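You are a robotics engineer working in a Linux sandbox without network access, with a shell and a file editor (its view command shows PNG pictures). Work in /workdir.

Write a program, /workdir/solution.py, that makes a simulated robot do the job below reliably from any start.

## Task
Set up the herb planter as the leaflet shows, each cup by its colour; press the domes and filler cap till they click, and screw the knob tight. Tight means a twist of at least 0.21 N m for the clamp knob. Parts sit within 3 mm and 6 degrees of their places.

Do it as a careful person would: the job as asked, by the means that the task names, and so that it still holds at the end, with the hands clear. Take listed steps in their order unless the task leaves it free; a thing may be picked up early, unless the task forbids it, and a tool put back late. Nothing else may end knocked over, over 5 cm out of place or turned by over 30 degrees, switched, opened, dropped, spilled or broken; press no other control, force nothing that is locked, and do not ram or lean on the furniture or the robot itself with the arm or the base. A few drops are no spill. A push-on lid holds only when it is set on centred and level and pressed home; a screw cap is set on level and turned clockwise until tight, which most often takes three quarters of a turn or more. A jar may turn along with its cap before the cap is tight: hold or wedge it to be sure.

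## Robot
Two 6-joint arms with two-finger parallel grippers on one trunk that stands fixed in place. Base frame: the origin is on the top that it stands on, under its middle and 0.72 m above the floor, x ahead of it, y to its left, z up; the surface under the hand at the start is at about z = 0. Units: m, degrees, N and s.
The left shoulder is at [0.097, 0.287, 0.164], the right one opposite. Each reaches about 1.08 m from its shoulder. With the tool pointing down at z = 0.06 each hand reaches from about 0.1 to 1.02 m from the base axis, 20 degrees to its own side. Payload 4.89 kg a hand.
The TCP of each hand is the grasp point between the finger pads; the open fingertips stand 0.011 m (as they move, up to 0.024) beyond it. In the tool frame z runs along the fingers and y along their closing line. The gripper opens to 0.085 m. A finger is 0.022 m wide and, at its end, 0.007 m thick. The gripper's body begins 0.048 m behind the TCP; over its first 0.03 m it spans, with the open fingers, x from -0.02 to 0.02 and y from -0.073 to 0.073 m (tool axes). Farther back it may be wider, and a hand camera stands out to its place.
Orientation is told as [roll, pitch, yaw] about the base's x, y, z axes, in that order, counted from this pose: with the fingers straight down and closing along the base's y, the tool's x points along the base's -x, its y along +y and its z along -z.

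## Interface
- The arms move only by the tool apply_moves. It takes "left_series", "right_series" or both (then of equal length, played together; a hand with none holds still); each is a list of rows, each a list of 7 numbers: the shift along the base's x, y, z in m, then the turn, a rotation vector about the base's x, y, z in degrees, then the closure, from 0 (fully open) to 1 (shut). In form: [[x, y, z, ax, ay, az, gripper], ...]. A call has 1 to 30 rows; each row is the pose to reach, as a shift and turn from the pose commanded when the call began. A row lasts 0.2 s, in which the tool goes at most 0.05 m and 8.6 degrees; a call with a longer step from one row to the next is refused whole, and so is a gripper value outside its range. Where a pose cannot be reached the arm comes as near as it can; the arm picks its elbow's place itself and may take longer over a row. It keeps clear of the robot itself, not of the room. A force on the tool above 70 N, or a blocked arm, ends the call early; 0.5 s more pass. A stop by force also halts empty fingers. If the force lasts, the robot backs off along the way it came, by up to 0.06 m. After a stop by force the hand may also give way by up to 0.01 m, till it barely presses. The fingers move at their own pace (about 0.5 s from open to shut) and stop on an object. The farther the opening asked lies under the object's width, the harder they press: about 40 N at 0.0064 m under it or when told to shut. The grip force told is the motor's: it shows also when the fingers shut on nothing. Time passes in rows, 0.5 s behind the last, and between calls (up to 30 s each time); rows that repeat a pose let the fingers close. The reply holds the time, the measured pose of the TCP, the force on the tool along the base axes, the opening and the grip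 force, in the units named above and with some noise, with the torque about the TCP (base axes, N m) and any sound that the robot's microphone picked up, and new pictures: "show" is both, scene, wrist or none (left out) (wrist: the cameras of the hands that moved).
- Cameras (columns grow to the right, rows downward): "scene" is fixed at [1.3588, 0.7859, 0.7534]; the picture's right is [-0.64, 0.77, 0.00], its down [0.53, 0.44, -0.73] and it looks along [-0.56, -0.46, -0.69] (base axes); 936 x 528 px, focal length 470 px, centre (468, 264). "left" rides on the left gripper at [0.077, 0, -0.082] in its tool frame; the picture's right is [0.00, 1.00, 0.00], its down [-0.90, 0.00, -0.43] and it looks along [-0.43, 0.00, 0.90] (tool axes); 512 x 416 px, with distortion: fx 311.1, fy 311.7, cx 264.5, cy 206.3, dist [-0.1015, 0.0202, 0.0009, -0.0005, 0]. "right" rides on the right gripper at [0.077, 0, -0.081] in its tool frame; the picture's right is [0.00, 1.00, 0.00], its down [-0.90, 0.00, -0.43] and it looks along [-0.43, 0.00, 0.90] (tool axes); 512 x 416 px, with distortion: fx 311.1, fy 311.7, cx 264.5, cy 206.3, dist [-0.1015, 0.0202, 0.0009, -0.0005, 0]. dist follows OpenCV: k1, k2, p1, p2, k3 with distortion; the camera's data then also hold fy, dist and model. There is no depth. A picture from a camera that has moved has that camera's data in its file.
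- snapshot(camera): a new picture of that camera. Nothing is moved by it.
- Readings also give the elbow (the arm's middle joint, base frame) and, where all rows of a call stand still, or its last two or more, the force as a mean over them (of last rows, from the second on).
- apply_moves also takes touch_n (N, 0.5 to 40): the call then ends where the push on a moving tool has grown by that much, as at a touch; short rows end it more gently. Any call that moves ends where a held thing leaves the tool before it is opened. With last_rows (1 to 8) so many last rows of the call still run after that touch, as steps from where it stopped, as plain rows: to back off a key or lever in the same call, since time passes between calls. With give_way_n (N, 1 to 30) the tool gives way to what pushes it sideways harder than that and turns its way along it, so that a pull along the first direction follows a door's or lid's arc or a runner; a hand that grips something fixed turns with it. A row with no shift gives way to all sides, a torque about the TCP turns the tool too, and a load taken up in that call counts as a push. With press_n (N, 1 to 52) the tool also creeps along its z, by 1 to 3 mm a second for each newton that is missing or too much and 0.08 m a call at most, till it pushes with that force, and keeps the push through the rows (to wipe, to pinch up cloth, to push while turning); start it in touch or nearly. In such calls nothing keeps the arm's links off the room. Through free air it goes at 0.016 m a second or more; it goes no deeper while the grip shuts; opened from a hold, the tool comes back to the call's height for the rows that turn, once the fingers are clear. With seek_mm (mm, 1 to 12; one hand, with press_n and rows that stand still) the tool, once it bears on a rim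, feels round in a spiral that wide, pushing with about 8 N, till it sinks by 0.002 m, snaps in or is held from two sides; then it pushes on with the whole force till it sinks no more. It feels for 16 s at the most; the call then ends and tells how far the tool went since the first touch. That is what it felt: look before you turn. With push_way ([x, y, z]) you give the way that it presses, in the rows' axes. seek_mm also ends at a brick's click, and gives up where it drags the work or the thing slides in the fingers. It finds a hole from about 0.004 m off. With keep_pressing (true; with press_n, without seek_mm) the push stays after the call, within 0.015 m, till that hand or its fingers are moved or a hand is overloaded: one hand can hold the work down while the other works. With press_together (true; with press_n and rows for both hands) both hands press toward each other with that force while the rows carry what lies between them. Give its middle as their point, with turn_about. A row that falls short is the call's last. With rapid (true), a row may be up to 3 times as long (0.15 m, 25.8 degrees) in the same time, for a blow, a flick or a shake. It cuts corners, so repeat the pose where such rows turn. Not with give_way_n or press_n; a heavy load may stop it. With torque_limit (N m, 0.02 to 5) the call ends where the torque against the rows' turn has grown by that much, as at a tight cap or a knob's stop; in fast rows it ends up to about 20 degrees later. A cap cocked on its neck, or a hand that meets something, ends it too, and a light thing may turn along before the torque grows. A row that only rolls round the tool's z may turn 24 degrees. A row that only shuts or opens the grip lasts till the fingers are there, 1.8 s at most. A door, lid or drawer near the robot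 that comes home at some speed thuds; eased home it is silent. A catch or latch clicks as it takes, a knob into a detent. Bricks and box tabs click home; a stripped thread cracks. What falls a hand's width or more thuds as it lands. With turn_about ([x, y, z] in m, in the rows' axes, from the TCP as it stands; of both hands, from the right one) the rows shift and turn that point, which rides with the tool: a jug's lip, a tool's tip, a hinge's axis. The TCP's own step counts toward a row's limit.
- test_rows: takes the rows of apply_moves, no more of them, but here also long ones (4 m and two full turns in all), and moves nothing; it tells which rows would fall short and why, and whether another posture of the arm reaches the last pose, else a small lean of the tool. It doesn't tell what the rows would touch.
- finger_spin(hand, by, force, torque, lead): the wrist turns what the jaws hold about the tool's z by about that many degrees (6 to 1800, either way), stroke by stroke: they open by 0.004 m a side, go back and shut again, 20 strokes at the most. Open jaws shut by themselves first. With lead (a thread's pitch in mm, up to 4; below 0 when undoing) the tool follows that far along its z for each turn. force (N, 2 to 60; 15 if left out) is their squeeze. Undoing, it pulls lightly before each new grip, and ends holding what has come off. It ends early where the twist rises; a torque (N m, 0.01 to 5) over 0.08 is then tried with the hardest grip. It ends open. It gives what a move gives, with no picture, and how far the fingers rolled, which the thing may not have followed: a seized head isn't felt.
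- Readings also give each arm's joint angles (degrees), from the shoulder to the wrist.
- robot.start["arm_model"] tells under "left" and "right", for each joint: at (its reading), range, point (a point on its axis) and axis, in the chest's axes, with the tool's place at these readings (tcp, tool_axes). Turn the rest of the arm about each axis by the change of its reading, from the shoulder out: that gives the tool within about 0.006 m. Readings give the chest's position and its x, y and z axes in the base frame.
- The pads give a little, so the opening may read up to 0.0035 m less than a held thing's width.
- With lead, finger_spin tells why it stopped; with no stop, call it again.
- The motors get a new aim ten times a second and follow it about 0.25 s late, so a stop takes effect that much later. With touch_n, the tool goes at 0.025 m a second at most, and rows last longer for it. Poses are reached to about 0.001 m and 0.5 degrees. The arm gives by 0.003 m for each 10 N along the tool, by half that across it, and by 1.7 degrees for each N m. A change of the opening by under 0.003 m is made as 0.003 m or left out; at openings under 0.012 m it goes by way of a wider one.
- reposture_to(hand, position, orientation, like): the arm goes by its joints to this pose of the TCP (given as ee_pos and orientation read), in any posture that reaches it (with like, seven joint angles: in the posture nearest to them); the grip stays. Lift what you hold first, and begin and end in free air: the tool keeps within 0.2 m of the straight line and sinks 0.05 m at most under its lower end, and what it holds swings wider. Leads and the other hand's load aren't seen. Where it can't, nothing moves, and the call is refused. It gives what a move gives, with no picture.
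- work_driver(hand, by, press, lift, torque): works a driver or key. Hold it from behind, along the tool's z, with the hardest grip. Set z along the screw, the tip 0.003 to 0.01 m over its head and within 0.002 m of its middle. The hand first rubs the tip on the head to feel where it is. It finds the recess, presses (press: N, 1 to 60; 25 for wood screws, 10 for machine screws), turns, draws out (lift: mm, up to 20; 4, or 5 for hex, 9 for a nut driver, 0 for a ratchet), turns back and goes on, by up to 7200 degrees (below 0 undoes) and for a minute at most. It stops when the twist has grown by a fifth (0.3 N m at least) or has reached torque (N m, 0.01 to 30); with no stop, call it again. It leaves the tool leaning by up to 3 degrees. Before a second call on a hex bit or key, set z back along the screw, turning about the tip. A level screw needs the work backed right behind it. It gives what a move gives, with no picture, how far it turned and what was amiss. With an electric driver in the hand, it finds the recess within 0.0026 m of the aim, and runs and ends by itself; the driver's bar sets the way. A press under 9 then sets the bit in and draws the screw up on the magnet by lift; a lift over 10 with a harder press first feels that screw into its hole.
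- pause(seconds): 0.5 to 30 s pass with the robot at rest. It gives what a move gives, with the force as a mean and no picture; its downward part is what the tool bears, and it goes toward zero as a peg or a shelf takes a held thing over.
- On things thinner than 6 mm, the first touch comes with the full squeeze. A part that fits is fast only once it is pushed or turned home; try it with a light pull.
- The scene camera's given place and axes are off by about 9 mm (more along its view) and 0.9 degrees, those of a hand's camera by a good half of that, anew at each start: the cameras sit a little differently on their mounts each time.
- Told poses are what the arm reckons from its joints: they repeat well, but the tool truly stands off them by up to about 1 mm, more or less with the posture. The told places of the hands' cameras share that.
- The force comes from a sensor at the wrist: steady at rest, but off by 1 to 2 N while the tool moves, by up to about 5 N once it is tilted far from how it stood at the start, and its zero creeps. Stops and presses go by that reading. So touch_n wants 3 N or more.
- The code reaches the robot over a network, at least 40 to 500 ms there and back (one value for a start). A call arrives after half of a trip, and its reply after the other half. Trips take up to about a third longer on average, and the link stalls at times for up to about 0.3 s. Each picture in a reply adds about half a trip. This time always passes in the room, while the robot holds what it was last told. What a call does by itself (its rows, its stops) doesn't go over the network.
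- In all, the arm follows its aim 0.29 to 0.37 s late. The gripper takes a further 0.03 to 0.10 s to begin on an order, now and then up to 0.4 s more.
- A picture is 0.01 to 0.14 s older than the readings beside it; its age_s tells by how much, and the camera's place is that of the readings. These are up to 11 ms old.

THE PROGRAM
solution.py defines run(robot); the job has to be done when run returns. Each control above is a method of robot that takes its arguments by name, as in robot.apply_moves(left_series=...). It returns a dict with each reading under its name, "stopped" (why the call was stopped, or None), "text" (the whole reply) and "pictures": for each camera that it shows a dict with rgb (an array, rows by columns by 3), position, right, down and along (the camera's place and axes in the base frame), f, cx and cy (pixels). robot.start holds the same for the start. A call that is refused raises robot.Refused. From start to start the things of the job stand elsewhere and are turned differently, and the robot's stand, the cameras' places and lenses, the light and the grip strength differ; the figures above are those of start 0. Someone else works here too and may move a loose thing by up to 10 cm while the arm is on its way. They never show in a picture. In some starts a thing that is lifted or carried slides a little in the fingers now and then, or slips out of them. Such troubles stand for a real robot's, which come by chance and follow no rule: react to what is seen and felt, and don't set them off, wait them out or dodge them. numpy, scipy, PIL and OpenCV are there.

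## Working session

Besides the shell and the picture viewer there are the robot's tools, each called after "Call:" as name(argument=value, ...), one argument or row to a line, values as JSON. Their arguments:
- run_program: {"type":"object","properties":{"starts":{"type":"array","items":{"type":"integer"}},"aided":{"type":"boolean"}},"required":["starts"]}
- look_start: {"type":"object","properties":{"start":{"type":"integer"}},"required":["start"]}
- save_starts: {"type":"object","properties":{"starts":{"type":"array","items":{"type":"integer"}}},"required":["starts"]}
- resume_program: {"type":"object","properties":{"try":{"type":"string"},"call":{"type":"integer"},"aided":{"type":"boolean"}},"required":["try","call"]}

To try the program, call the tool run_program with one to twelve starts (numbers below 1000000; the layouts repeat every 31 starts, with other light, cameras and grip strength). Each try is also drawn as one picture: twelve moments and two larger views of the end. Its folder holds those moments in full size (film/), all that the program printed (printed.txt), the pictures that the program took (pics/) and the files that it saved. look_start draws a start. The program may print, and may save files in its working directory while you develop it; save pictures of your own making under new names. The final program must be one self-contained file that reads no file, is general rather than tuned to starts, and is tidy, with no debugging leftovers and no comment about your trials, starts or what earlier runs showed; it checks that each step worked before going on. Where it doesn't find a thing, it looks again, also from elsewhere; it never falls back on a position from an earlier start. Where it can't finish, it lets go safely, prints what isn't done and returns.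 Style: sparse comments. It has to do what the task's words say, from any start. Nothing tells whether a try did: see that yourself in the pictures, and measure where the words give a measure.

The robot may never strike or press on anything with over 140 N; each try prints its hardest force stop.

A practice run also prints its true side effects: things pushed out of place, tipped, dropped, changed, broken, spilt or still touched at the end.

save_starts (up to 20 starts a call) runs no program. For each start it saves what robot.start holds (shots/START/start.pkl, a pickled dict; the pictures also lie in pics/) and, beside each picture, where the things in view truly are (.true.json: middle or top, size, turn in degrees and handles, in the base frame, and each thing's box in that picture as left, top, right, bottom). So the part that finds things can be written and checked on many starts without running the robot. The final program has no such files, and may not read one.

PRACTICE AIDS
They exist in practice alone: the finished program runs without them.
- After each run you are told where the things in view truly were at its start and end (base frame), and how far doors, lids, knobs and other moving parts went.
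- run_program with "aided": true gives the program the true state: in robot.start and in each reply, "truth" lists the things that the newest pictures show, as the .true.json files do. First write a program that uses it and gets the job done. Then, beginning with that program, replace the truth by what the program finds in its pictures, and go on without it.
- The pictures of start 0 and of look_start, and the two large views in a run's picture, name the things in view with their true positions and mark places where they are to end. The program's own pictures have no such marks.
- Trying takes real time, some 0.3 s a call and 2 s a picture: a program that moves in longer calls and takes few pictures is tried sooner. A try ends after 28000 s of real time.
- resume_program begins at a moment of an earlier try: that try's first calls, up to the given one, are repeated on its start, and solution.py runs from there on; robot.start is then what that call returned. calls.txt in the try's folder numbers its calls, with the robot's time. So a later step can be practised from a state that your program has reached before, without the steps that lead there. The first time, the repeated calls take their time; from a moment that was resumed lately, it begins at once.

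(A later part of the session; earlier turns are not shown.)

```bash
cd /workdir && cat src/h_plan.py; cat src/e_arm.py | sed -n 85,179p
```

```text
# ---------------------------------------------------------------- planning

HOVER, LIFT, FAR = 0.08, 0.045, 0.05
PILLARS = Shape([lathe((70, 0), (70, 900), x=0, y=0)], step=900)


class Seat:
    """Where a part belongs, in the frame of the thing that takes it (lengths in mm).

    depth: how far it goes in; pitch: the most that the tool may lean on it; drop: how early it may be let go;
    clicks: it has to be pressed home; peek: from where over the rim it is aimed; feel: the push to seek it with."""

    def __init__(self, part, host, place, depth, pitch=0, drop=0, clicks=False, peek=(0, 0, 25), feel=0):
        self.part, self.host, self.place, self.pitch, self.clicks, self.feel = part, host, place, pitch, clicks, feel
        self.depth, self.drop, self.peek = depth * MM, drop * MM, np.array(peek) * MM


class Grip:
    """A tool pose on a thing, its width there and the opening to come with; direct: it can go to its seat so held."""

    def __init__(self, tool, point, width, opening, seat, direct, cost):
        self.tool, self.point, self.width, self.opening = tool, point, width, opening
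        self.seat, self.direct, self.cost = seat, direct, cost


def holds(kind):
    """Ways to hold a thing, in its own frame: places, axes, grip points, widths and how poor each is."""
    rows = []
    for number, (point, width, bite, line) in enumerate(kind.grips):
        lines = circle(1000, 0, n=48) if line is None else np.array([line, -line])
        pitches = np.arange(-180, 180, 7.5)
        y = np.repeat(lines, len(pitches), 0)
        z = turn(y * np.tile(pitches, len(lines))[:, None]) @ (X if y[0, 2] else -Z)
        x, ones = np.cross(y, z), np.ones(len(y))
        blind = x[:, :2] @ point[:2] > 1  # The camera would be on the far side from the seat.
        for slide, depth, cost in ((0, bite, 0), (0, 3.5, 5), (5, 4, 8), (-5, 4, 8), (7, 2.5, 25), (-7, 2.5, 25)):
            p = (point + slide * x + depth * z) * MM - fingertip(width * MM) * z
            rows.append((p, np.stack([x, y, z], -1), np.outer(ones, point) * MM, ones * width * MM,
                         cost + 30 * blind + 40 * (number > 0 and not kind.period)))
    return [np.concatenate(column) for column in zip(*rows)]


def stack(poses):
    return np.array([pose.p for pose in poses]), np.array([pose.R for pose in poses])


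def degrees_of(cosine):
    return np.degrees(np.arccos(np.clip(cosine, -1, 1)))


class Planner:
    def __init__(self, world, arm):
        self.world, self.arm = world, arm
        self.blocked, self.leaflet_margin = [], 0
        self.own_base = Shape([lathe((85, 0), (85, 240), x=arm.base[0] / MM, y=arm.base[1] / MM)], step=900)

    def gaps(self, centres, radii, skip=(), extra=()):
        """For each row of balls, the least gap to the table and the things, up to FAR."""
        radii = np.broadcast_to(radii, centres.shape[:-1])
        gap = np.minimum(centres[..., 2] - radii, FAR)
        bodies = [(t.kind.body, t.pose) for t in self.world.things if t not in skip]
        for body, pose in bodies + [(shape, Pose()) for shape in extra]:
            local = pose.local(centres)
            outside = np.maximum(np.abs(local - body.middle) - np.ptp(body.corners, axis=0) / 2, 0)
            bound = np.sqrt(np.sum(outside ** 2, -1)) - radii
            near = bound < gap
            if near.any():
                gap[near] = np.minimum(gap[near], np.maximum(bound[near], body.distance(local[near]) - radii[near]))
        return gap.min(-1)

    def room(self, p, R, width, skip=(), held=None):
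        """The gap that arm, gripper and load keep in each of these tool poses; -1 where it is out of reach."""
        p, R = np.reshape(p, (-1, 3)), np.reshape(R, (-1, 3, 3))
        joints = self.arm.inverse(p, R)
        room, good = np.full(len(p), -1.0), np.flatnonzero(~np.isnan(joints[:, 0]))
        balls, leaflets = gripper_balls(width), self.world.all("leaflet")
        others = [thing for thing in self.world.things if thing not in leaflets]
        if held:
            thing, hold = held
            skip = [*skip, thing]
            balls = np.vstack([balls, np.c_[hold(thing.shape.outline), np.zeros(len(thing.shape.outline))]])
        for rows in np.array_split(good, len(good) // 250 + 1) if len(good) else ():
            centres = np.einsum("nij,mj->nmi", R[rows], balls[:, :3]) + p[rows, None]
            _, _, links, radii = self.arm.forward(joints[rows])
            room[rows] = np.min([self.gaps(centres, balls[:, 3], skip, (PILLARS, self.own_base)),
                                 self.gaps(links, radii + 0.004, leaflets + ([held[0]] if held else [])),
                                 self.gaps(links, radii + self.leaflet_margin, others)], 0)
        for blocked in self.blocked:
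            room[good] = np.minimum(room[good], (np.abs(joints[good] - blocked)[:, :5].max(1) - 2) / 300)
        return room

    def room_along(self, p, R, ways, width, skip=()):
        """The least gap over shifted copies of tool poses."""
        return np.min([self.room(p + way, R, width, skip) for way in ways], 0)

    def aloft(self, bearing, radius, spin=0, lean=0):
        """A tool pose high over the table."""
        place = self.arm.base * [1, 1, 0] + about_z(bearing) @ [radius, 0, 0.34 if radius < 0.7 else 0.31]
        return Pose(place, about_z(bearing + spin) @ turn([0, -lean, 0]) @ DOWN)

    def goal(self, seat):
        """The pose of a part on its seat, also while what takes it isn't in place yet."""
        host = self.world.one(seat.host)
        if seat.host == "tank" or host and host.home:
            return host.pose @ seat.place
        return self.goal(next(other for other in SEATS if other.part == seat.host)) @ seat.place

    def placing(self, thing, hold, width, seat, near, margin=0.001):
        """The best tool pose that puts a held thing on its seat, if there is one."""
        goal = self.goal(seat)
        p, R = stack([goal @ Pose(R=spin) @ hold.inv for spin in thing.kind.spins])
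        ways = [Z * (seat.drop + rise) for rise in (0.003, seat.depth, seat.depth + HOVER)]
        room = self.room_along(p, R, ways, width + 0.01, [thing])
        twist = self.arm.inverse(p, R)[:, 5]
        cost = np.abs(twist - near[5]) / 20 + np.abs(twist) / 40 - np.minimum(room, 0.012) / MM
        best = np.argmin(np.where(room > margin, cost, np.inf))
        return Pose(p[best], R[best]) if room[best] > margin else None

    def can_do(self, thing, seat):
        """Whether the thing can be picked up, and its seat be reached with the plainest hold."""
        point, width, bite, line = thing.kind.grips[0]
        hold = Pose(np.array(point) * MM + (fingertip(width * MM) - bite * MM) * Z, about_z(90) @ DOWN).inv
        near = np.zeros(6)
        return self.placing(thing, hold, width * MM, seat, near) is not None and self.grip(thing, seat, near) is not None

    def grip(self, thing, seat, near):
        """The best way to pick a thing up for its seat, from a hand that stands at the joint angles `near`."""
        pose = thing.kind.plain(thing.pose)
        p, R, points, widths, cost = holds(thing.kind)
        pitch = degrees_of(-R[:, 2, 2])
        p, R = pose(p), pose.R @ R
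        tilt, roll = degrees_of(-R[:, 2, 2]), np.abs(90 - degrees_of(R[:, 2, 1]))
        joints = self.arm.inverse(p, R)
        stages = (pitch > seat.pitch + 1) * (1 + (pitch > 61 * thing.kind.stands) + (pitch > 136))
        cost = (cost + 100 * stages + 0.3 * tilt + np.maximum(tilt - 45, 0) + 0.8 * roll + 0.5 * pitch
                + np.abs(joints[:, 5] - near[5]) / 15 + np.maximum(np.abs(joints[:, 5]) - 150, 0) / 3
                + np.maximum(30 - joints[:, 2], 0))
        for missed in thing.missed:
            cost += 15 * ((np.abs(R[:, :, 1] @ missed[:, 1]) > 0.9) & (R[:, :, 2] @ missed[:, 2] > 0.95))
        order = np.flatnonzero((tilt < 76) & ~np.isnan(cost))
        order = order[np.argsort(cost[order])]
        best = (np.inf, None)
        for batch in np.array_split(order, len(order) // 80 + 1):
            if not len(batch) or cost[batch[0]] > best[0]:
                break
            options = []
            for width, spare in [(width, spare) for width in np.unique(widths[batch]) for spare in (0.016, 0.008)]:
                rows, room = self.approachable(thing, p, R, batch[widths[batch] == width], width, width + spare)
                costs = cost[rows] + 8 * (spare < 0.01) + 2 * np.maximum(0.008 - room, 0) / MM
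                options += zip(costs, rows, [width + spare] * len(rows))
            for total, k, opening in sorted(options):
                if total >= best[0]:
                    break
                tool = Pose(p[k], R[k])
                direct = not stages[k] and self.placing(thing, tool.inv @ pose, widths[k], seat, joints[k]) is not None
                total += 100 * (not stages[k] and not direct)
                if total < best[0]:
                    best = total, Grip(tool, pose(points[k]), widths[k], opening, seat, direct, total)
        return best[1]

    def approachable(self, thing, p, R, rows, width, opening):
        """Those rows of tool poses that the open hand can come to and the shut hand can lift from."""
        room = np.full(len(rows), FAR)
        for back, rise, size in ((0, 0, width), (0, 0, opening), (0.025, 0, opening), (0.05, 0, opening),
                                 (HOVER, 0, opening), (0, LIFT, width)):
            room = np.minimum(room, self.room(p[rows] - back * R[rows, :, 2] + rise * Z, R[rows], size, [thing]))
            rows, room = rows[room > 0.001], room[room > 0.001]
        balls = gripper_balls(opening)
        centres = thing.pose.local(np.einsum("nij,mj->nmi", R[rows], balls[:, :3]) + p[rows, None])
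        keep = (thing.shape.distance(centres) - balls[:, 3]).min(1, initial=1) > 0.001
        return rows[keep], room[keep]

    @contextlib.contextmanager
    def foreseeing(self, seat):
        """Lets the post and the lamp stand where they will by the time of a seat's step."""
        world, things = self.world, self.world.things
        world.things = things + [Thing(KINDS[s.part], self.goal(s)) for s in SEATS[-3:SEATS.index(seat)]
                                 if not any(thing.home for thing in world.all(s.part))]
        yield
        world.things = things

    def handy(self, seat):
        """Whether a part will be easy to take when its step has come."""
        thing = self.world.one(seat.part)
        if not (thing and thing.score):
            return False
        with self.foreseeing(seat):
            grip = self.grip(thing, seat, np.zeros(6))
        return bool(grip and grip.direct and (seat.part == "lamp" or spread(thing.middle, self.arm.base) < 0.82))

    def resting_places(self, thing, hold, width, here, near):
        """Tool poses that set a held thing down on free ground, as upright as the grip allows."""
        world, kind = self.world, thing.kind
        xy = grid(world.centre, 0.5, 0.025).reshape(-1, 2)
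        reach, size = spread(xy, self.arm.base[:2]), 0.03 + kind.shape.size / 2
        xy = xy[(world.inset(xy) > size + 0.02) & (reach > 0.42) & (reach < 0.8)]
        ground = world.ground(xy, 0.02, [thing])
        rim = world.ground(xy[:, None] + circle(size / MM, 0, n=8)[:, :2], 0.02, [thing])
        balls = with_height(xy, ground)[:, None] + np.outer([size + 0.001, size + 0.06], Z)
        gaps = self.gaps(balls, np.array([size, size + 0.03]), [thing])
        cost = spread(xy, here.p[:2]) + 2 * np.abs(spread(xy, self.arm.base[:2]) - 0.68)
        cost += 20 * ground
        cost[(gaps < 0) | (rim != ground[:, None]).any(1)] = np.inf
        upright = kind.stands and angle_between(hold.axis, -Z) < 62
        rests = kind.rests[:1] if upright else [rest for rest in kind.rests if abs(rest[2, 2]) < 0.5]
        turns = np.array([about_z(yaw) @ rest @ spin for rest in rests or kind.rests for spin in kind.spins
                          for yaw in (range(0, 360, 30) if kind.period or abs(rest[2, 2]) < 0.5 else [0])])
        tools = turns @ hold.R.T
        tilt = degrees_of(-tools[:, 2, 2])
        turns, tilt = turns[tilt < tilt.min() + 8], tilt[tilt < tilt.min() + 8]
        while np.isfinite(cost.min()):
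            k = cost.argmin()
            cost[spread(xy, xy[k]) < 0.04] = np.inf
            p, R = stack([kind.lying(turned, *xy[k], ground[k]) @ hold.inv for turned in turns])
            room = self.room_along(p, R, [0.003 * Z, HOVER * Z, -HOVER * R[:, :, 2]], width + 0.012, [thing])
            outward = turns[:, :2, 2] @ unit(xy[k] - self.arm.base[:2])
            swing = np.abs(self.arm.inverse(p, R)[:, 5] - near[5])
            poor = np.where(room > 0, tilt + 20 * outward + swing / 15 - np.minimum(room, 0.01) / MM, np.inf)
            if np.isfinite(poor.min()):
                yield Pose(p[poor.argmin()], R[poor.argmin()])

    def resting_place(self, thing, hold, width, here, near, seat):
        """Of the nearest resting places, one where the thing can be taken best for its seat."""
        kept, options = thing.pose, []
        for tool in itertools.islice(self.resting_places(thing, hold, width, here, near), 12):
            thing.pose = tool @ hold
            with self.foreseeing(seat):
                grip = self.grip(thing, seat, self.arm.inverse(tool.p, tool.R)[0])
            options.append((grip.cost + 3 * len(options) if grip else np.inf, len(options), tool))
            if min(options)[0] < 3 * len(options) + (20 if thing.pose.tilt < 30 else 80 + 70 * thing.kind.stands):
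                break
        thing.pose = kept
        note("resting", [round(float(o[0])) if o[0] < 1e9 else None for o in options])  # dev
        return min(options)[2] if options else None

    def viewpoint(self, point, distance, width, near, eyes=(), held=None):
        """A tool pose near the joint angles `near` from which the camera sees a point from a new side."""
        bearing = heading(point - self.arm.base)
        R = np.array([about_z(bearing) @ turn([0, -lean, 0]) @ about_z(spin) @ DOWN
                      for lean in (0, 15, 30, 45, -15) for spin in range(0, 360, 20)])
        eye = point - distance * R @ CAMERA.axis
        p = eye - R @ CAMERA.p
        room = self.room(p, R, width, held=held)
        cost = np.abs(self.arm.inverse(p, R) - near).max(1) + degrees_of((eye - point)[:, 2] / distance)
        cost += 2 * np.maximum(0.04 - room, 0) / MM
        cost += 300 * (self.gaps(np.linspace(point + 0.16 * (eye - point), eye, 25, axis=1), 0.0) < 0.004)
        for other in eyes:
            cost += 8 * np.maximum(25 - degrees_of((eye - point) @ unit(other - point) / distance), 0)
        best = np.argmin(np.where(room > 0.012, cost, np.inf))
        return Pose(p[best], R[best]) if room[best] > 0.012 else None

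    def leaflet_grip(self, leaflet, goal):
        """The most central pinch of the leaflet's top edge, in its frame, that can carry it to a goal."""
        down, start = -unit(LEAFLET_TOP), leaflet.pose
        across, grips, costs = np.cross(down, X), [], []
        for shift, lean, spin in itertools.product(range(-160, 161, 40), range(-60, 61, 15), (0, 180)):
            R = turn(lean * across) @ np.c_[X, across, down] @ about_z(spin)
            grips.append(Pose(LEAFLET_TOP + shift * MM * X + 0.012 * (down - R[:, 2]), R))
            costs.append(abs(shift) + abs(lean))
        room, twists = FAR, []
        for pose in (goal, start):
            leaflet.pose = pose
            p, R = stack([pose @ grip for grip in grips])
            room = np.minimum(room, self.room_along(p, R, [0 * Z, -LIFT * R[:, :, 2]], 0.035))
            twists.append(self.arm.inverse(p, R)[:, 5])
        costs += 20 * np.maximum(0.006 - room, 0) / MM
        costs[(room < -0.002) | (np.ptp(twists, axis=0) > 90)] = np.inf
        return grips[costs.argmin()] if np.isfinite(costs.min()) else None

    def leaflet_fits(self, leaflet, pose):
        """Whether the leaflet would stand on the table there, touching nothing."""
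        points = pose(LEAFLET.points)
        others = [t for t in self.world.things if t is not leaflet]
        gaps = [t.shape.distance(t.pose.local(points)).min() for t in others]
        gaps += [LEAFLET.distance(pose.local(t.pose(t.shape.outline))).min() for t in others]
        gaps += [shape.distance(points).min() - 0.02 for shape in (PILLARS, self.own_base)]
        return min(gaps) > 0.002 and self.world.inset(pose([0, 0.09, 0])) > 0

    def leaflet_goals(self, leaflet, jobs):
        """Places for the leaflet that free some of these parts: first those that free the most, then the nearest."""
        start, barred, goals = leaflet.pose, [job for job in jobs if not self.can_do(*job)], []
        with self.world.without(leaflet):
            barred = [job for job in barred if self.can_do(*job)]
        for way in [far * unit(d) for far in (0.02, 0.05, 0.08, 0.11, 0.14, 0.18) for d in (Y, Y + X, Y - X, X)]:
            leaflet.pose, goal = start @ Pose(way), start @ Pose(way + 0.02 * unit(way))
            if self.leaflet_fits(leaflet, goal):
                goals.append((-sum(self.can_do(*job) for job in barred), len(goals), goal))
        leaflet.pose = start
        note("leaflet_goals", [t.name for t, _ in barred], [(g[0], start.local(g[2].p) / MM) for g in sorted(goals)[:3]])  # dev
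        return [goal for freed, _, goal in sorted(goals) if freed]

    def obstacle(self, thing, seat):
        """The leaflet or the loose part that keeps a thing from being brought home, if one does."""
        if self.can_do(thing, seat):
            return None
        ends = [thing.middle, self.goal(seat).p]
        near = [t for t in self.world.loose() if t is not thing and spread(ends, t.middle).min() < 0.2]
        for suspect in near + self.world.all("leaflet"):
            with self.world.without(suspect):
                if self.can_do(thing, seat):
                    return suspect
        return None

    def path(self, start, goal, width, held, joints):
        """Poses from start to goal: the joints' own way, each pose raised as far as the things need."""
        ends = self.arm.inverse(*stack([start, goal]))
        if np.isnan(ends[0, 0]):
            ends[0] = joints
        if np.isnan(ends).any():
            return None
        p, R, _, _ = self.arm.forward(np.linspace(*ends, 60))
        turns = Rotation.from_matrix(R[1:] @ R[:-1].swapaxes(1, 2)).magnitude()
        way = np.r_[0, np.cumsum(np.maximum(spread(p[1:], p[:-1]) / 0.025, turns / 0.13) + 1e-6)]
        shares = np.interp(np.linspace(0, way[-1], int(way[-1]) + 2), way, np.linspace(0, 1, 60))
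        p, R, _, _ = self.arm.forward(ends[0] + np.outer(shares, ends[1] - ends[0]))
        levels = np.unique(np.r_[np.arange(0.06, 0.47, 0.02), start.p[2], goal.p[2]])
        places = with_height(np.repeat(p[:, None, :2], len(levels), 1), levels)
        room = self.room(places, np.repeat(R, len(levels), 0), width, held=held).reshape(len(p), -1)
        toll = 1 + (10 * levels if held else 0) + (np.maximum(FAR * (0.6 if held else 1) - room, 0) / 0.005) ** 2
        first, last = np.searchsorted(levels, [start.p[2], goal.p[2]])
        toll[room < 0.002] *= 3
        toll[room < np.clip(min(room[0, first], room[-1, last]) - 0.001, -0.008, 0.002)] = np.inf
        for column, level in ((0, first), (-1, last)):
            if room[column, level] > -1:
                tight = np.isinf(toll[column]) & (room[column] > -1) & (np.abs(levels - levels[level] - 0.02) < 0.021)
                toll[column, tight] = 600
        cells = cheapest(toll, levels, (0, first), (len(p) - 1, last))
        return cells and [Pose(places[cell], R[cell[0]]) for cell in cells[1:-1]] + [goal]


def cheapest(toll, levels, start, goal):
    """The cheapest way through a table of columns and levels."""
    queue, came = [(0.0, start, None)], {}
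    while queue:
        total, cell, before = heapq.heappop(queue)
        if cell in came:
            continue
        came[cell] = before
        if cell == goal:
            cells = [cell]
            while came[cells[-1]]:
                cells.append(came[cells[-1]])
            return cells[::-1]
        for across, up in ((1, 0), (1, 1), (1, -1), (0, 1), (0, -1)):
            column, level = cell[0] + across, cell[1] + up
            if column < len(toll) and 0 <= level < len(levels) and np.isfinite(toll[column, level]):
                length = np.hypot(across, (levels[level] - levels[cell[1]]) / 0.02)
                heapq.heappush(queue, (total + length * toll[column, level], (column, level), cell))
    return None
        """Joint angles for rows of tool places and axes; NaN where they are out of reach."""
        p, R = np.reshape(p, (-1, 3)), np.reshape(R, (-1, 3, 3))
        z = R[:, :, 2]
        third = p - self.palm * z - self.base
        with np.errstate(invalid="ignore"):
            swing = np.arctan2(third[:, 1], third[:, 0]) + self.sign * np.arcsin(self.side / spread(third, 0))
            ahead, left = self.plane(swing)
            link = np.cross(z, left) * self.sign
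            link /= np.linalg.norm(link, axis=1, keepdims=True)
            wrist = third - self.wrist * link
            out, up = np.sum(wrist * ahead, 1), wrist[:, 2]
            bend = np.arccos((out ** 2 + up ** 2 - self.upper ** 2 - self.fore ** 2) / (2 * self.upper * self.fore))
            lift = np.arctan2(out, up) - np.arctan2(self.fore * np.sin(bend), self.upper + self.fore * np.cos(bend))
            pitch = np.arctan2(np.sum(link * ahead, 1), link[:, 2])
            spin = np.arctan2(np.sum(R[:, :, 0] * np.cross(z, link), 1), -np.sum(R[:, :, 0] * link, 1))
            q = np.degrees(np.stack([-self.sign * swing, lift, bend, lift + bend - pitch + np.pi / 2,
                                     np.arccos(-np.sum(z * left, 1)), self.sign * spin], 1))
        q[:, 3] = (q[:, 3] + 76) % 360 - 76
        good = ((q >= self.limits[:, 0]) & (q <= self.limits[:, 1])).all(1) & (np.abs(q[:, 4] - 90) < 70)
        q[~good] = np.nan
        return q


class Hand:
    def __init__(self, robot, side):
        self.robot, self.side, self.reading, self.closure = robot, side, robot.start, 0.0
        self.sounds = []
        self.arm = Kinematics(robot.start, side)

    def read(self, name):
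        return np.array(self.reading[f"{self.side}_{name}"], float)

    @property
    def pose(self):
        return Pose(self.read("ee_pos"),
                    Rotation.from_euler("xyz", self.read("orientation"), degrees=True).as_matrix() @ DOWN)

    @property
    def joints(self):
        return self.read("joint angles")[[0, 1, 3, 4, 5, 6]]

    @property
    def width(self):
        return float(self.read("gripper_width"))

    @property
    def aperture(self):
        return (1 - self.closure) * FULL_OPENING

    @property
    def said(self):
        """The lines of the last reply that aren't readings."""
        return " ".join(line for line in self.reading["text"].splitlines()
                        if not line.startswith(("left", "right", "chest", "time_s")))

    @property
    def clicked(self):
        """Whether a click has been heard since `sounds` was cleared, and no pop after it."""
        return next((sound != "pop" for sound in self.sounds[::-1] if sound in ("snap", "click", "pop")), False)

    def holds(self, width):
        return self.width > 0.55 * width and self.read("gripper_force") > 1

    def call(self, control, **options):
        self.reading = getattr(self.robot, control)(**options)
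        self.sounds += re.findall(r"\w+", " ".join(re.findall(r"heard:(.*)", self.reading["text"])))
        return self.reading

    def follow(self, poses, **options):
        """Plays a list of closely spaced poses; returns why it was stopped, if it was."""
        origin, poses = self.pose, list(poses)
        while poses:
            rows = []
            while poses and len(rows) < 30:
                last = poses.pop(0)
                rows.append([*map(float, last.p - origin.p), *map(float, turn_of(last.R @ origin.R.T)), self.closure])
                if np.linalg.norm(rows[-1][3:6]) > 165:
                    break
            if self.call("apply_moves", **{f"{self.side}_series": rows}, show="none", **options)["stopped"]:
                return self.reading["stopped"]
            origin = last
        return None

    def aim_at(self, width):
        """Sets the opening that the fingers take with the next move."""
        self.closure = float(np.clip(1 - width / FULL_OPENING, 0, 1))

    def open_to(self, width):
        self.aim_at(width)
        self.call("apply_moves", **{f"{self.side}_series": [[0.0] * 6 + [self.closure]]}, show="none")


def between(a, b, step=0.04):
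    count = max(np.linalg.norm(b.p - a.p) / step, np.linalg.norm(turn_of(b.R @ a.R.T)) / 8, 1)
    return [a.toward(b, t) for t in np.linspace(0, 1, int(np.ceil(count)) + 1)[1:]]
```

```bash
cd /workdir && cat sh.sh lg.sh pk.py; ./sh.sh 019_start207 262 420 170
```

```text
#!/bin/bash
# sh.sh run from_call to_call [width]
awk -v a=$2 -v b=$3 '$1>=a && $1<=b' /workdir/runs/$1/log.txt | cut -c1-${4:-170}
#!/bin/bash
# lg.sh run from_step [max lines]
awk -v k="$2" '/==== STEP/{ if ($5>=k) on=1 } on' /workdir/runs/$1/log.txt | cut -c1-${W:-170} | head -${3:-80}
# pk.py SIZE COLS run:n1,n2:name[:half]  raw and overlaid crop about a thing's middle (state BEFORE the look's fit), gamma
exec(open('lk.py').read().split("if __name__")[0])
ims=[];lab=[]; size=int(sys.argv[1])
for a in sys.argv[3:]:
    run,ns,name,*o=a.split(':')
    for n in ns.split(','):
        n=min(looks(run),key=lambda k:abs(k-int(n))); v,W,T,held=load_look(run,n)
        t=held[0] if held and held[0].name==name else min(W.all(name),key=lambda t:np.linalg.norm(v.project(t.middle)-v.centre))
        half=int(o[0]) if o else int(min(200,1.35*t.shape.radius*311/np.linalg.norm(t.middle-v.pose.p)))
        c=v.project(t.middle); lo=np.clip(c-half,0,np.array([512,416])-2*half).astype(int); z=size/(2*half)
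        im=cv2.resize(v.rgb[lo[1]:lo[1]+2*half,lo[0]:lo[0]+2*half,::-1],(size,size),interpolation=cv2.INTER_CUBIC); im=np.uint8(255*(im/255)**.55)
        ov=im.copy(); i,q=t.shape.visible(t.pose.local(v.pose.p))
        for p in (v.project(t.pose(t.shape.points[i]))-lo+.5)*z-.5:
            if abs(p).max()<2000: cv2.circle(ov,(int(p[0]*16),int(p[1]*16)),14,(255,255,0),-1,cv2.LINE_AA,4)
        ims+=[ov] if len(o)>1 or os.environ.get('O') else [im,ov]; lab+=[f'{run[-7:]} {n}']*(1 if len(o)>1 or os.environ.get('O') else 2)
mont('v/m.png',ims,int(sys.argv[2]),1,lab)
262 518s stopped touch
262 518s top left [-0.  -0.2  1.8] [-1.3  0.9  1.4]
263 520s heard: snap
263 520s press 30 left [0.6 0.2 0.4] heard: snap [-6.4 -0.9 29.4]
264 522s ==== STEP 11 dome cpu 57
266 526s sight dome [ 0.5  0.4 -0.2] tilt 2 score 0.57
268 529s sight dome [ 0.1 -0.3  0.2] tilt 0 score 0.67
271 536s grip dome tilt 0 direct True w 42.1/42.8 [ 0.6 -0.1  0.2] [-0.1  0.2  1.4] 9.0
274 541s hold dome [ 0.2  0.1 -0. ] 0.0 0.36 [ 0.3  0.4 -0.3] -0.1 0.39
274 541s hold search dome [-3.  -0.1  6.4] -2.7 0.52
274 541s anchor deck [-0.2  0.  -0.1] 0.03 0.77
274 541s host orange [ 0.1 -0.1 -0. ] -0.00 0.61
277 545s hold dome [-0.1 -0.  -0.1] -0.0 0.44 [ 0.4  0.  -1.1] 0.6 0.47
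277 545s hold search dome [ 0.4  0.  -1.1] 0.6 0.47
277 545s anchor deck [ 0.3 -0.  -0. ] -0.03 0.76
277 545s host orange [-0.   0.1 -0. ] -0.00 0.59
279 553s down dome left 0.6 [ 0.2 -0.1] [ 0.1 -1.   3.3] [6. 2. 2.] 11.7
282 556s confirm dome [ 0.4 -0.5 -0.2] tilt 0.2 yaw 0.0 0.46
286 563s stopped touch
286 563s top left [0.8 0.4 5.7] [0.2 0.4 1.5]
287 566s press 30 left [1.4 1.1 5.1]  [-4.8  0.8 31.1]
288 568s press 42 left [1.8 1.2 5. ]  [-5.7  0.  42.2]
289 571s press 52 left [2.2 1.2 4.8]  [-5.2 -0.5 51.1]
290 573s MISHAP advance Mishap the dome doesn't click 
294 580s sight dome [-0.3 -0.7 -0. ] tilt 0 score 0.58
296 583s sight dome [-0.2  1.9  1.7] tilt 6 score 0.65
299 591s grip dome tilt 3 direct True w 40.8/42.8 [0.3 0.3 0.2] [0.  0.8 1.6] 5.0
302 597s hold dome [-0.1  0.  -0.1] 0.0 0.15 [-1.9 -0.  -0.5] -2.2 0.40
302 597s hold search dome [-1.9 -0.  -0.5] -2.2 0.40
302 597s anchor deck [0.2 0.  0. ] -0.02 0.78
302 597s host orange [ 0. -0. -0.] 0.00 0.31
304 601s stopped touch
305 601s hold dome [ 0.1 -0.   0. ] 0.0 0.29 [ 0.9 -0.1  0.2] 1.7 0.44
305 601s hold search dome [ 0.9 -0.1  0.2] 1.7 0.44
305 601s anchor deck [-0.   0.1 -0.1] 0.00 0.75
305 601s host orange [ 0.1 -0.1 -0. ] 0.00 0.30
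307 605s stopped touch
307 605s down dome left 24.3 [0.2 0.2] [-0.4  1.2  0.2] [-14.  -6.  -1.] 7.5
311 611s stopped touch
311 611s down dome left 25.1 [1.  0.4] [-0.4  0.2  0.2] [-3. -4.  0.] 7.9
314 615s stopped touch
314 615s down dome left 23.9 [-0.5  1.1] [-0.8  0.9  1.1] [-12. -11.   1.] 7.9
318 621s stopped touch
318 621s down dome left 25.3 [ 1.2 -1.3] [-0.9  0.3  0. ] [ -5. -14.   1.] 7.8
321 626s stopped touch
321 626s down dome left 25.2 [0.7 0.6] [-0.5  0.9  0.2] [-11.  -7.   0.] 7.6
325 632s stopped touch
325 632s down dome left 24.5 [-0.1 -0.6] [-0.3  1.1  0.7] [-15.  -1.  -3.] 7.6
331 640s stopped touch
331 640s down dome left 25.5 [2.9 0.4] [ 0.  -0.2  0.1] [-1.  0.  1.] 7.3
337 648s stopped touch
337 648s down dome left 25.4 [-1.8  1.2] [-1.1  0.8  0.6] [-10. -13.   0.] 7.3
342 655s stopped touch
342 655s down dome left 24.5 [ 1.8 -2. ] [-0.7  0.   0.9] [ 2. -7.  0.] 8.1
348 663s stopped touch
348 663s down dome left 26.2 [-0.3  1.4] [-1.   1.  -0.1] [-15. -13.  -1.] 8.0
354 672s stopped touch
354 672s down dome left 25.1 [-1.1 -2.6] [-0.7  0.4  0. ] [ -7. -11.   1.] 7.7
358 678s stopped touch
358 678s down dome left 25.3 [1.2 1.6] [-0.7 -0.2 -0.4] [  2. -10.   1.] 7.5
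364 687s stopped touch
364 687s down dome left 24.7 [-1.2 -1.2] [-0.5 -0.4 -0.2] [ 6. -7.  2.] 7.6
365 688s MISHAP advance Mishap the dome doesn't go in 
368 692s hold dome [-0.1  0.  -0.1] -0.0 0.21 [-0.3  0.  -0.2] -0.1 0.22
368 692s hold search dome [ 1.7  0.2 -8.4] 1.6 0.50
368 692s anchor deck [ 0.2 -0.2 -0. ] -0.19 0.76
368 692s host orange [-0.   0.1  0. ] 0.00 0.39
368 692s MISHAP advance Mishap the dome has slid in the fingers 
371 698s hold dome [-0.1  0.1 -0.1] 0.0 0.51 [-0.2  0.3 -0. ] 0.2 0.55
371 698s anchor deck [-0.2 -0.2 -0.1] -0.03 0.76
371 698s host orange [-0.   0.1  0. ] 0.00 0.40
373 701s stopped touch
374 701s hold dome [-0.  0.  0.] 0.0 0.34 [ 0.1  0.1 -2.3] 1.2 0.51
374 701s anchor deck [ 0.1 -0.  -0. ] 0.00 0.73
374 701s host orange [-0.   0.1  0. ] 0.00 0.37
376 704s heard: snap
379 712s stopped touch
379 712s down dome left 4.7 [-0.8 -0.8] [0.2 0.6 0.2] [-1. -9.  1.] 12.4
382 716s stopped touch
382 716s down dome left 4.6 [ 1.2 -0.2] [-0.4  0.3  0. ] [-8. -5.  1.] 12.4
386 722s stopped touch
386 722s down dome left 4.7 [-1.   0.9] [-0.2 -0.2  0.3] [ 2. -5.  2.] 12.4
392 731s stopped touch
392 731s down dome left 4.8 [ 0.3 -0.5] [-0.4  0.4  0.3] [-3. -7. -1.] 12.2
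395 735s stopped touch
395 735s down dome left 4.6 [0.5 1. ] [-1.6  0.3  0.8] [ -6. -20.   1.] 12.6
401 743s stopped touch
401 743s down dome left 4.9 [-1.1 -0.2] [-0.9  0.9 -0.2] [-13. -14.  -1.] 11.8
407 752s stopped touch
407 752s down dome left 4.8 [2.4 0.4] [-0.7 -0.1  0.5] [  1. -10.   1.] 12.3
411 757s stopped touch
411 757s down dome left 4.8 [-1.7  0.9] [-0.3 -0.8  0.4] [  3. -17.   1.] 12.5
416 764s stopped touch
416 764s down dome left 4.9 [ 1.3 -1.3] [-0.5  1.   0.5] [-11.  -9.   1.] 11.8
```

```bash
cd /workdir && python pk.py 300 4 019_start207:268,274,277,282,294,296,302,305:dome
```

```text
(no output)
```

View /workdir/v/m.png

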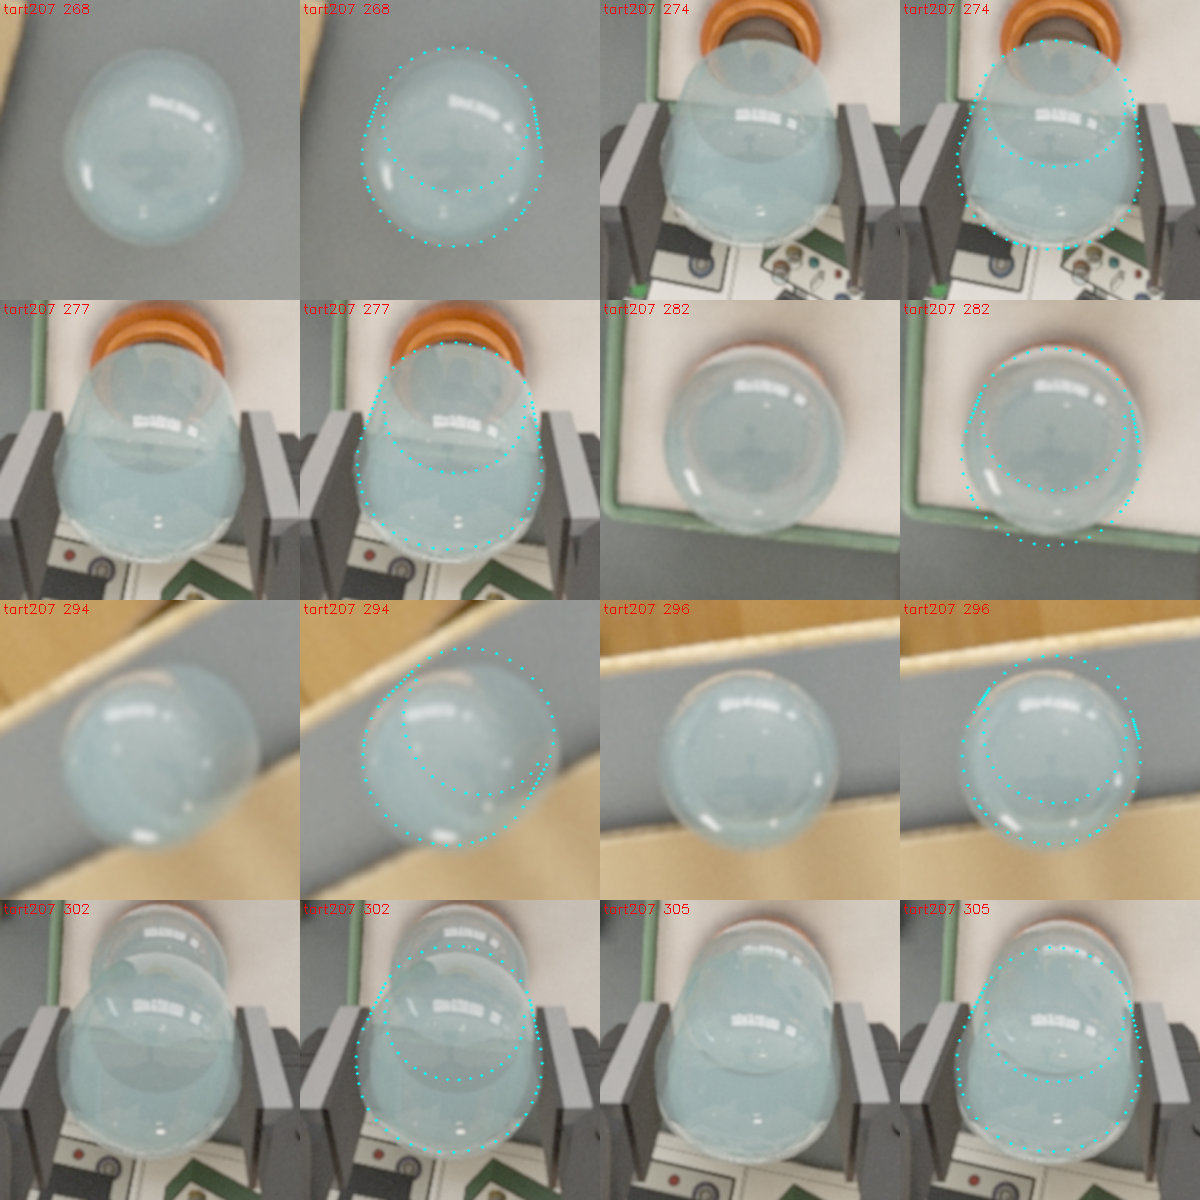

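```bash
cd /workdir && cat > v/t70.py <<'EOF'
import glob,re,numpy as np
for f in sorted(glob.glob('runs/01[3-9]_*/log.txt')):
    tilt=None
    for l in open(f):
        m=re.match(r'(\d+) \d+s grip (\w+) tilt (\d+)',l)
        if m: tilt=m[3]
        m=re.match(r'(\d+) \d+s hold (\w+) \[(.*?)\] (\S+) (\S+) \[(.*?)\] (\S+) (\S+)',l)
        if m:
            a,b=float(m[5]),float(m[8]); d=np.array(m[6].split(),float)
            if b>a+0.1 and (np.linalg.norm(d)>1.5 or abs(float(m[7]))>3) and b>0.5: print(f[5:-8],m[1],m[2],'tilt',tilt,d,m[7],a,b)
        m=re.match(r'(\d+) \d+s hold search (\w+) \[(.*?)\] (\S+) (\S+)',l)
        if m and float(m[5])>0.5 and float(m[5])>b+0.05: print(f[5:-8],m[1],m[2],'tilt',tilt,'SEARCH',m[3],m[4],m[5],a,b)
EOF
python v/t70.py | cut -c1-120
```

```text
015_start13 147 knob tilt 0 [-1.3 -0.2  0.8] -0.1 0.53 0.7
015_start19 145 knob tilt 0 [-1.6  0.   1.1] -0.4 0.37 0.58
015_start7 40 deck tilt 0 SEARCH -0.5 -0.1 13.8 -1.5 0.76 0.39 0.37
015_start7 135 knob tilt 15 [-1.5  0.   0.1] 0.1 0.51 0.72
015_start7 205 knob tilt 32 SEARCH -15.4   0.2  -1.2 -103.7 0.56 0.31 0.43
015_start7 219 knob tilt 0 [-1.1  0.1 -1.2] -0.5 0.19 0.55
016_start10 64 lamp tilt 0 [ 0.9 -0.1 -3.1] 4.3 0.37 0.68
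016_start13 84 knob tilt 6 SEARCH  9.3 -0.1 -1.  42.6 0.62 0.49 0.56
016_start13 218 knob tilt 4 [-0.9 -0.5 -3.1] -1.2 0.17 0.71
016_start13 226 knob tilt 4 [ 0.   0.1 -2.5] -1.0 0.12 0.78
016_start13 293 knob tilt 1 [-0.7 -0.6  1.7] -1.4 0.31 0.78
016_start19 76 knob tilt 23 [-1.3 -0.   1.4] 0.0 0.64 0.77
016_start7 76 lamp tilt 0 [ 1.9  0.1 -2.7] 0.9 0.58 0.75
016_start7 210 knob tilt 1 SEARCH -13.9   0.1   0.5 -71.5 0.55 0.38 0.39
016_start9 40 post tilt 0 [-1.3  0.1 -1.5] -0.7 0.65 0.83
017_start124 219 pellet tilt 0 [-1.2 -1.  -1. ] -1.6 0.55 0.68
017_start124 407 dome tilt 0 [-0.7  0.1  1.6] -0.2 0.4 0.57
017_start126 227 pellet tilt 0 [-0.5 -0.5 -1.7] -1.8 0.57 0.71
017_start126 317 dome tilt 8 SEARCH -3.6  0.   5.5 -2.4 0.57 0.45 0.5
017_start126 531 stick tilt 24 [-0.6  0.  -1.4] -1.1 0.62 0.79
017_start126 545 stick tilt 24 [-0.6 -0.1 -1.4] -0.9 0.63 0.78
017_start126 574 stick tilt 24 [-0.7  0.2 -1.5] -1.1 0.55 0.78
017_start127 120 yellow tilt 18 [-1.2 -0.8 -0.7] -1.0 0.34 0.6
017_start127 271 dome tilt 0 [-1.1 -0.1  1.9] -0.3 0.42 0.58
017_start128 180 pellet tilt 0 [-1.4  0.1 -0.9] -2.2 0.61 0.72
017_start128 244 pellet tilt 0 [-1.3  0.6 -0.6] -2.2 0.57 0.7
017_start129 96 deck tilt 0 [0.4 0.2 3.6] 0.5 0.33 0.62
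017_start129 156 yellow tilt 0 [0.4 0.4 1.7] 1.4 0.48 0.61
017_start129 219 pellet tilt 4 [-4.6  0.  -0. ] -5.0 0.36 0.62
017_start129 241 pellet tilt 4 [-4.6 -0.3 -0.2] -5.0 0.45 0.68
017_start129 355 dome tilt 22 [-0.4  0.   2.1] 0.8 0.36 0.52
017_start129 460 cap tilt 30 [-1.  -0.   1.4] 2.0 0.43 0.63
017_start129 474 cap tilt 8 SEARCH -3.3  0.3 -1.1 -16.9 0.62 0.44 0.52
017_start129 491 cap tilt 0 SEARCH -9.1  0.2 -7.8 -43.6 0.65 0.45 0.45
017_start129 522 cap tilt 0 SEARCH -5.2  0.2 -0.2 -19.9 0.57 0.46 0.51
017_start129 587 lamp tilt 11 [-0.5  0.3  4.3] -2.6 0.51 0.65
017_start130 184 pellet tilt 3 [-4.2  0.2 -1.3] -4.9 0.42 0.68
017_start130 206 pellet tilt 1 [-2.   1.1 -1.3] -2.9 0.43 0.68
017_start131 208 pellet tilt 0 [-2.  -0.1 -0.8] -2.4 0.56 0.7
017_start131 230 pellet tilt 0 [-1.6  0.  -0.6] -2.2 0.58 0.7
017_start131 268 dome tilt 0 [-1.6 -0.1  2.6] -0.6 0.48 0.63
017_start131 394 stick tilt 39 [-7.2  0.2  9.2] -8.4 0.32 0.79
017_start132 199 pellet tilt 4 [-4.7 -0.3 -0.2] -5.3 0.4 0.67
017_start133 177 orange tilt 15 [-1.4  0.6 -0.1] -1.4 0.53 0.65
017_start133 369 dome tilt 0 SEARCH -3.8  0.1  6.9 -4.2 0.54 0.44 0.47
017_start133 407 dome tilt 8 SEARCH -3.6  0.4  6.2 -3.0 0.64 0.49 0.58
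017_start134 67 deck tilt 0 [0.5 0.2 4.1] -0.1 0.44 0.7
017_start134 224 pellet tilt 4 [-5.4  0.8 -0.9] -5.7 0.37 0.7
017_start134 245 pellet tilt 3 [-5.7 -0.   0.2] -6.4 0.45 0.68
017_start134 286 dome tilt 0 SEARCH -4.  -0.1  7.5 -4.2 0.61 0.43 0.42
017_start134 313 dome tilt 0 SEARCH -3.9  0.   6.9 -4.2 0.56 0.44 0.43
017_start135 113 orange tilt 42 [ 0.9  0.5 -2.4] -2.2 0.56 0.7
017_start135 227 pellet tilt 5 [-5.3 -0.1 -0.8] -5.6 0.42 0.69
017_start135 250 pellet tilt 2 [-5.4 -0.3 -1.1] -6.6 0.45 0.67
017_start135 269 pellet tilt 45 [-1.9 -0.6  0.8] -0.0 0.4 0.54
017_start135 288 dome tilt 0 [-1.3 -0.1  1.8] -0.1 0.34 0.55
017_start135 426 stick tilt 31 [-0.7 -0.1 -1.4] -1.1 0.42 0.61
018_start136 116 lamp tilt 0 [ 0.1  0.  -2.4] -1.6 0.65 0.81
018_start137 165 knob tilt 17 [-1.8  0.4  1.1] -2.4 0.61 0.76
018_start139 97 post tilt 0 [-1.5  0.3 -0. ] -0.7 0.49 0.76
018_start140 40 pump tilt 10 SEARCH -17.7   0.2 -15.3 -45.1 0.55 0.34 0.38
018_start140 60 pump tilt 0 SEARCH -4.3  0.1 -0.5 -14.2 0.55 0.4 0.46
018_start140 135 pump tilt 0 SEARCH  23.1  -0.1 -37.9 102.1 0.63 0.45 0.47
018_start140 138 pump tilt 0 SEARCH -23.3  -0.3   4.2 73.2 0.72 0.44 0.46
018_start140 265 lamp tilt 0 [-3.2 -0.   1.7] -1.8 0.46 0.64
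018_start142 42 pump tilt 23 [ 3.  -0.2 -2.9] -0.6 0.53 0.73
018_start143 54 pump tilt 0 [1.6 0.6 1.3] 1.5 0.32 0.53
018_start143 126 pump tilt 0 [-0.8  0.5  1.6] -1.7 0.54 0.74
018_start144 40 pump tilt 6 [-3.2  0.3 -0.5] -3.3 0.38 0.64
018_start160 112 knob tilt 11 [-0.7  0.2  0.9] 3.4 0.5 0.79
018_start191 117 knob tilt 10 [ 0.1 -0.1  1.1] 4.2 0.46 0.76
019_start198 320 dome tilt 1 [-2.3  0.   1.3] -3.6 0.1 0.53
019_start198 440 knob tilt 0 [-1.4 -0.   1. ] -0.3 0.65 0.78
019_start199 189 pellet tilt 5 [-5.1 -0.4 -1.1] -5.9 0.44 0.68
019_start199 320 dome tilt 23 [-1.1  0.   1.7] 0.5 0.28 0.52
019_start199 496 knob tilt 17 [-1.5  0.   0.7] -2.7 0.58 0.72
019_start200 214 pellet tilt 4 [-5.  -0.1 -0.4] -5.7 0.41 0.7
019_start200 233 pellet tilt 5 [-5.   0.5 -0.6] -5.1 0.46 0.63
019_start200 275 dome tilt 7 SEARCH -4.7 -0.1  6.5 -4.5 0.60 0.42 0.49
019_start200 381 dome tilt 0 SEARCH -14.2   0.1  10.7 -47.5 0.53 0.24 0.28
019_start200 597 dome tilt 0 SEARCH  -2.2   0.1 -10.9 -0.5 0.55 0.05 0.05
019_start200 682 dome tilt 1 SEARCH -11.5  -0.1 -16.6 -95.0 0.51 0.25 0.29
019_start200 699 dome tilt 0 SEARCH -4.2 -0.   6.1 -3.0 0.52 0.38 0.4
019_start201 226 pellet tilt 5 [-5.4 -1.1 -0.7] -6.3 0.43 0.7
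019_start201 248 pellet tilt 8 [-1.6 -0.7 -0.3] -2.1 0.53 0.69
019_start202 40 pump tilt 11 [ 1.  -0.2  5. ] -0.0 0.42 0.78
019_start202 246 pellet tilt 3 [-6.2 -0.7 -0.1] -6.7 0.33 0.7
019_start202 267 dome tilt 0 [-1.3 -0.1  2.2] -0.5 0.42 0.53
019_start203 95 deck tilt 0 [ 0.3 -0.1  8.5] -0.2 0.38 0.66
019_start203 149 orange tilt 17 SEARCH  5.9  0.3 -2.3 3.8 0.65 0.1 0.45
019_start203 260 pellet tilt 4 [-4.3 -0.8  0.1] -3.8 0.44 0.65
019_start203 280 pellet tilt 6 [-6.5 -0.3 -1. ] -6.6 0.37 0.66
019_start203 402 dome tilt 30 [-1. -0.  2.] 1.0 0.34 0.53
019_start203 506 post tilt 0 SEARCH -1.4 -0.4 23.3 -0.4 0.81 0.41 0.5
019_start204 77 deck tilt 0 [-1.   0.3  6.5] 1.4 0.32 0.57
019_start204 321 dome tilt 0 SEARCH -4.4 -0.   7.6 -5.1 0.53 0.39 0.45
019_start204 415 stick tilt 31 [2.2 0.3 2.8] 2.6 0.17 0.63
019_start204 434 cap tilt 0 [-0.7  0.2  1.5] 0.5 0.46 0.66
019_start204 462 knob tilt 30 [-1.7  0.2  0.7] -1.1 0.66 0.8
019_start204 519 knob tilt 0 [-1.5 -0.   1.8] -0.3 0.54 0.69
019_start205 239 pellet tilt 3 [-4.5  0.4  0.1] -5.6 0.53 0.67
019_start205 313 dome tilt 0 SEARCH  -8.7  -0.1 -12.2 -47.9 0.56 0.41 0.47
019_start206 87 deck tilt 0 [ 0.1 -0.   7.7] -0.8 0.41 0.65
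019_start206 230 pellet tilt 5 [-3.9  1.2 -1.5] -5.1 0.48 0.68
019_start206 386 dome tilt 16 [-0.2  0.2  0.9] 4.5 0.28 0.64
019_start206 506 knob tilt 38 [1.1 0.2 0.7] -3.1 0.22 0.78
019_start207 188 pellet tilt 1 [ 0.1 -1.3 -0.8] -0.3 0.5 0.66
019_start207 274 dome tilt 0 SEARCH -3.  -0.1  6.4 -2.7 0.52 0.36 0.39
019_start207 374 dome tilt 3 [ 0.1  0.1 -2.3] 1.2 0.34 0.51
019_start207 458 dome tilt 8 SEARCH -4.1 -0.   6.5 -3.5 0.51 0.42 0.44
019_start207 707 dome tilt 1 [-0.9  0.2  1.6] -0.9 0.39 0.51
019_start208 189 pellet tilt 0 [-1.3 -0.8  0.1] -1.6 0.56 0.68
019_start208 208 pellet tilt 4 [-4.7 -0.1 -0.4] -5.5 0.42 0.71
019_start208 247 dome tilt 0 [-1.7 -0.1  2.6] -0.8 0.44 0.55
019_start208 479 knob tilt 16 [-1.8  0.1  0.9] -2.4 0.59 0.71
019_start209 210 pellet tilt 0 [-1.5  0.5  0.3] -1.6 0.56 0.7
019_start209 230 pellet tilt 0 [-1.4  0.8  0. ] -2.2 0.54 0.72
019_start209 343 dome tilt 7 [-0.6  0.1  1.5] 0.4 0.37 0.53
```

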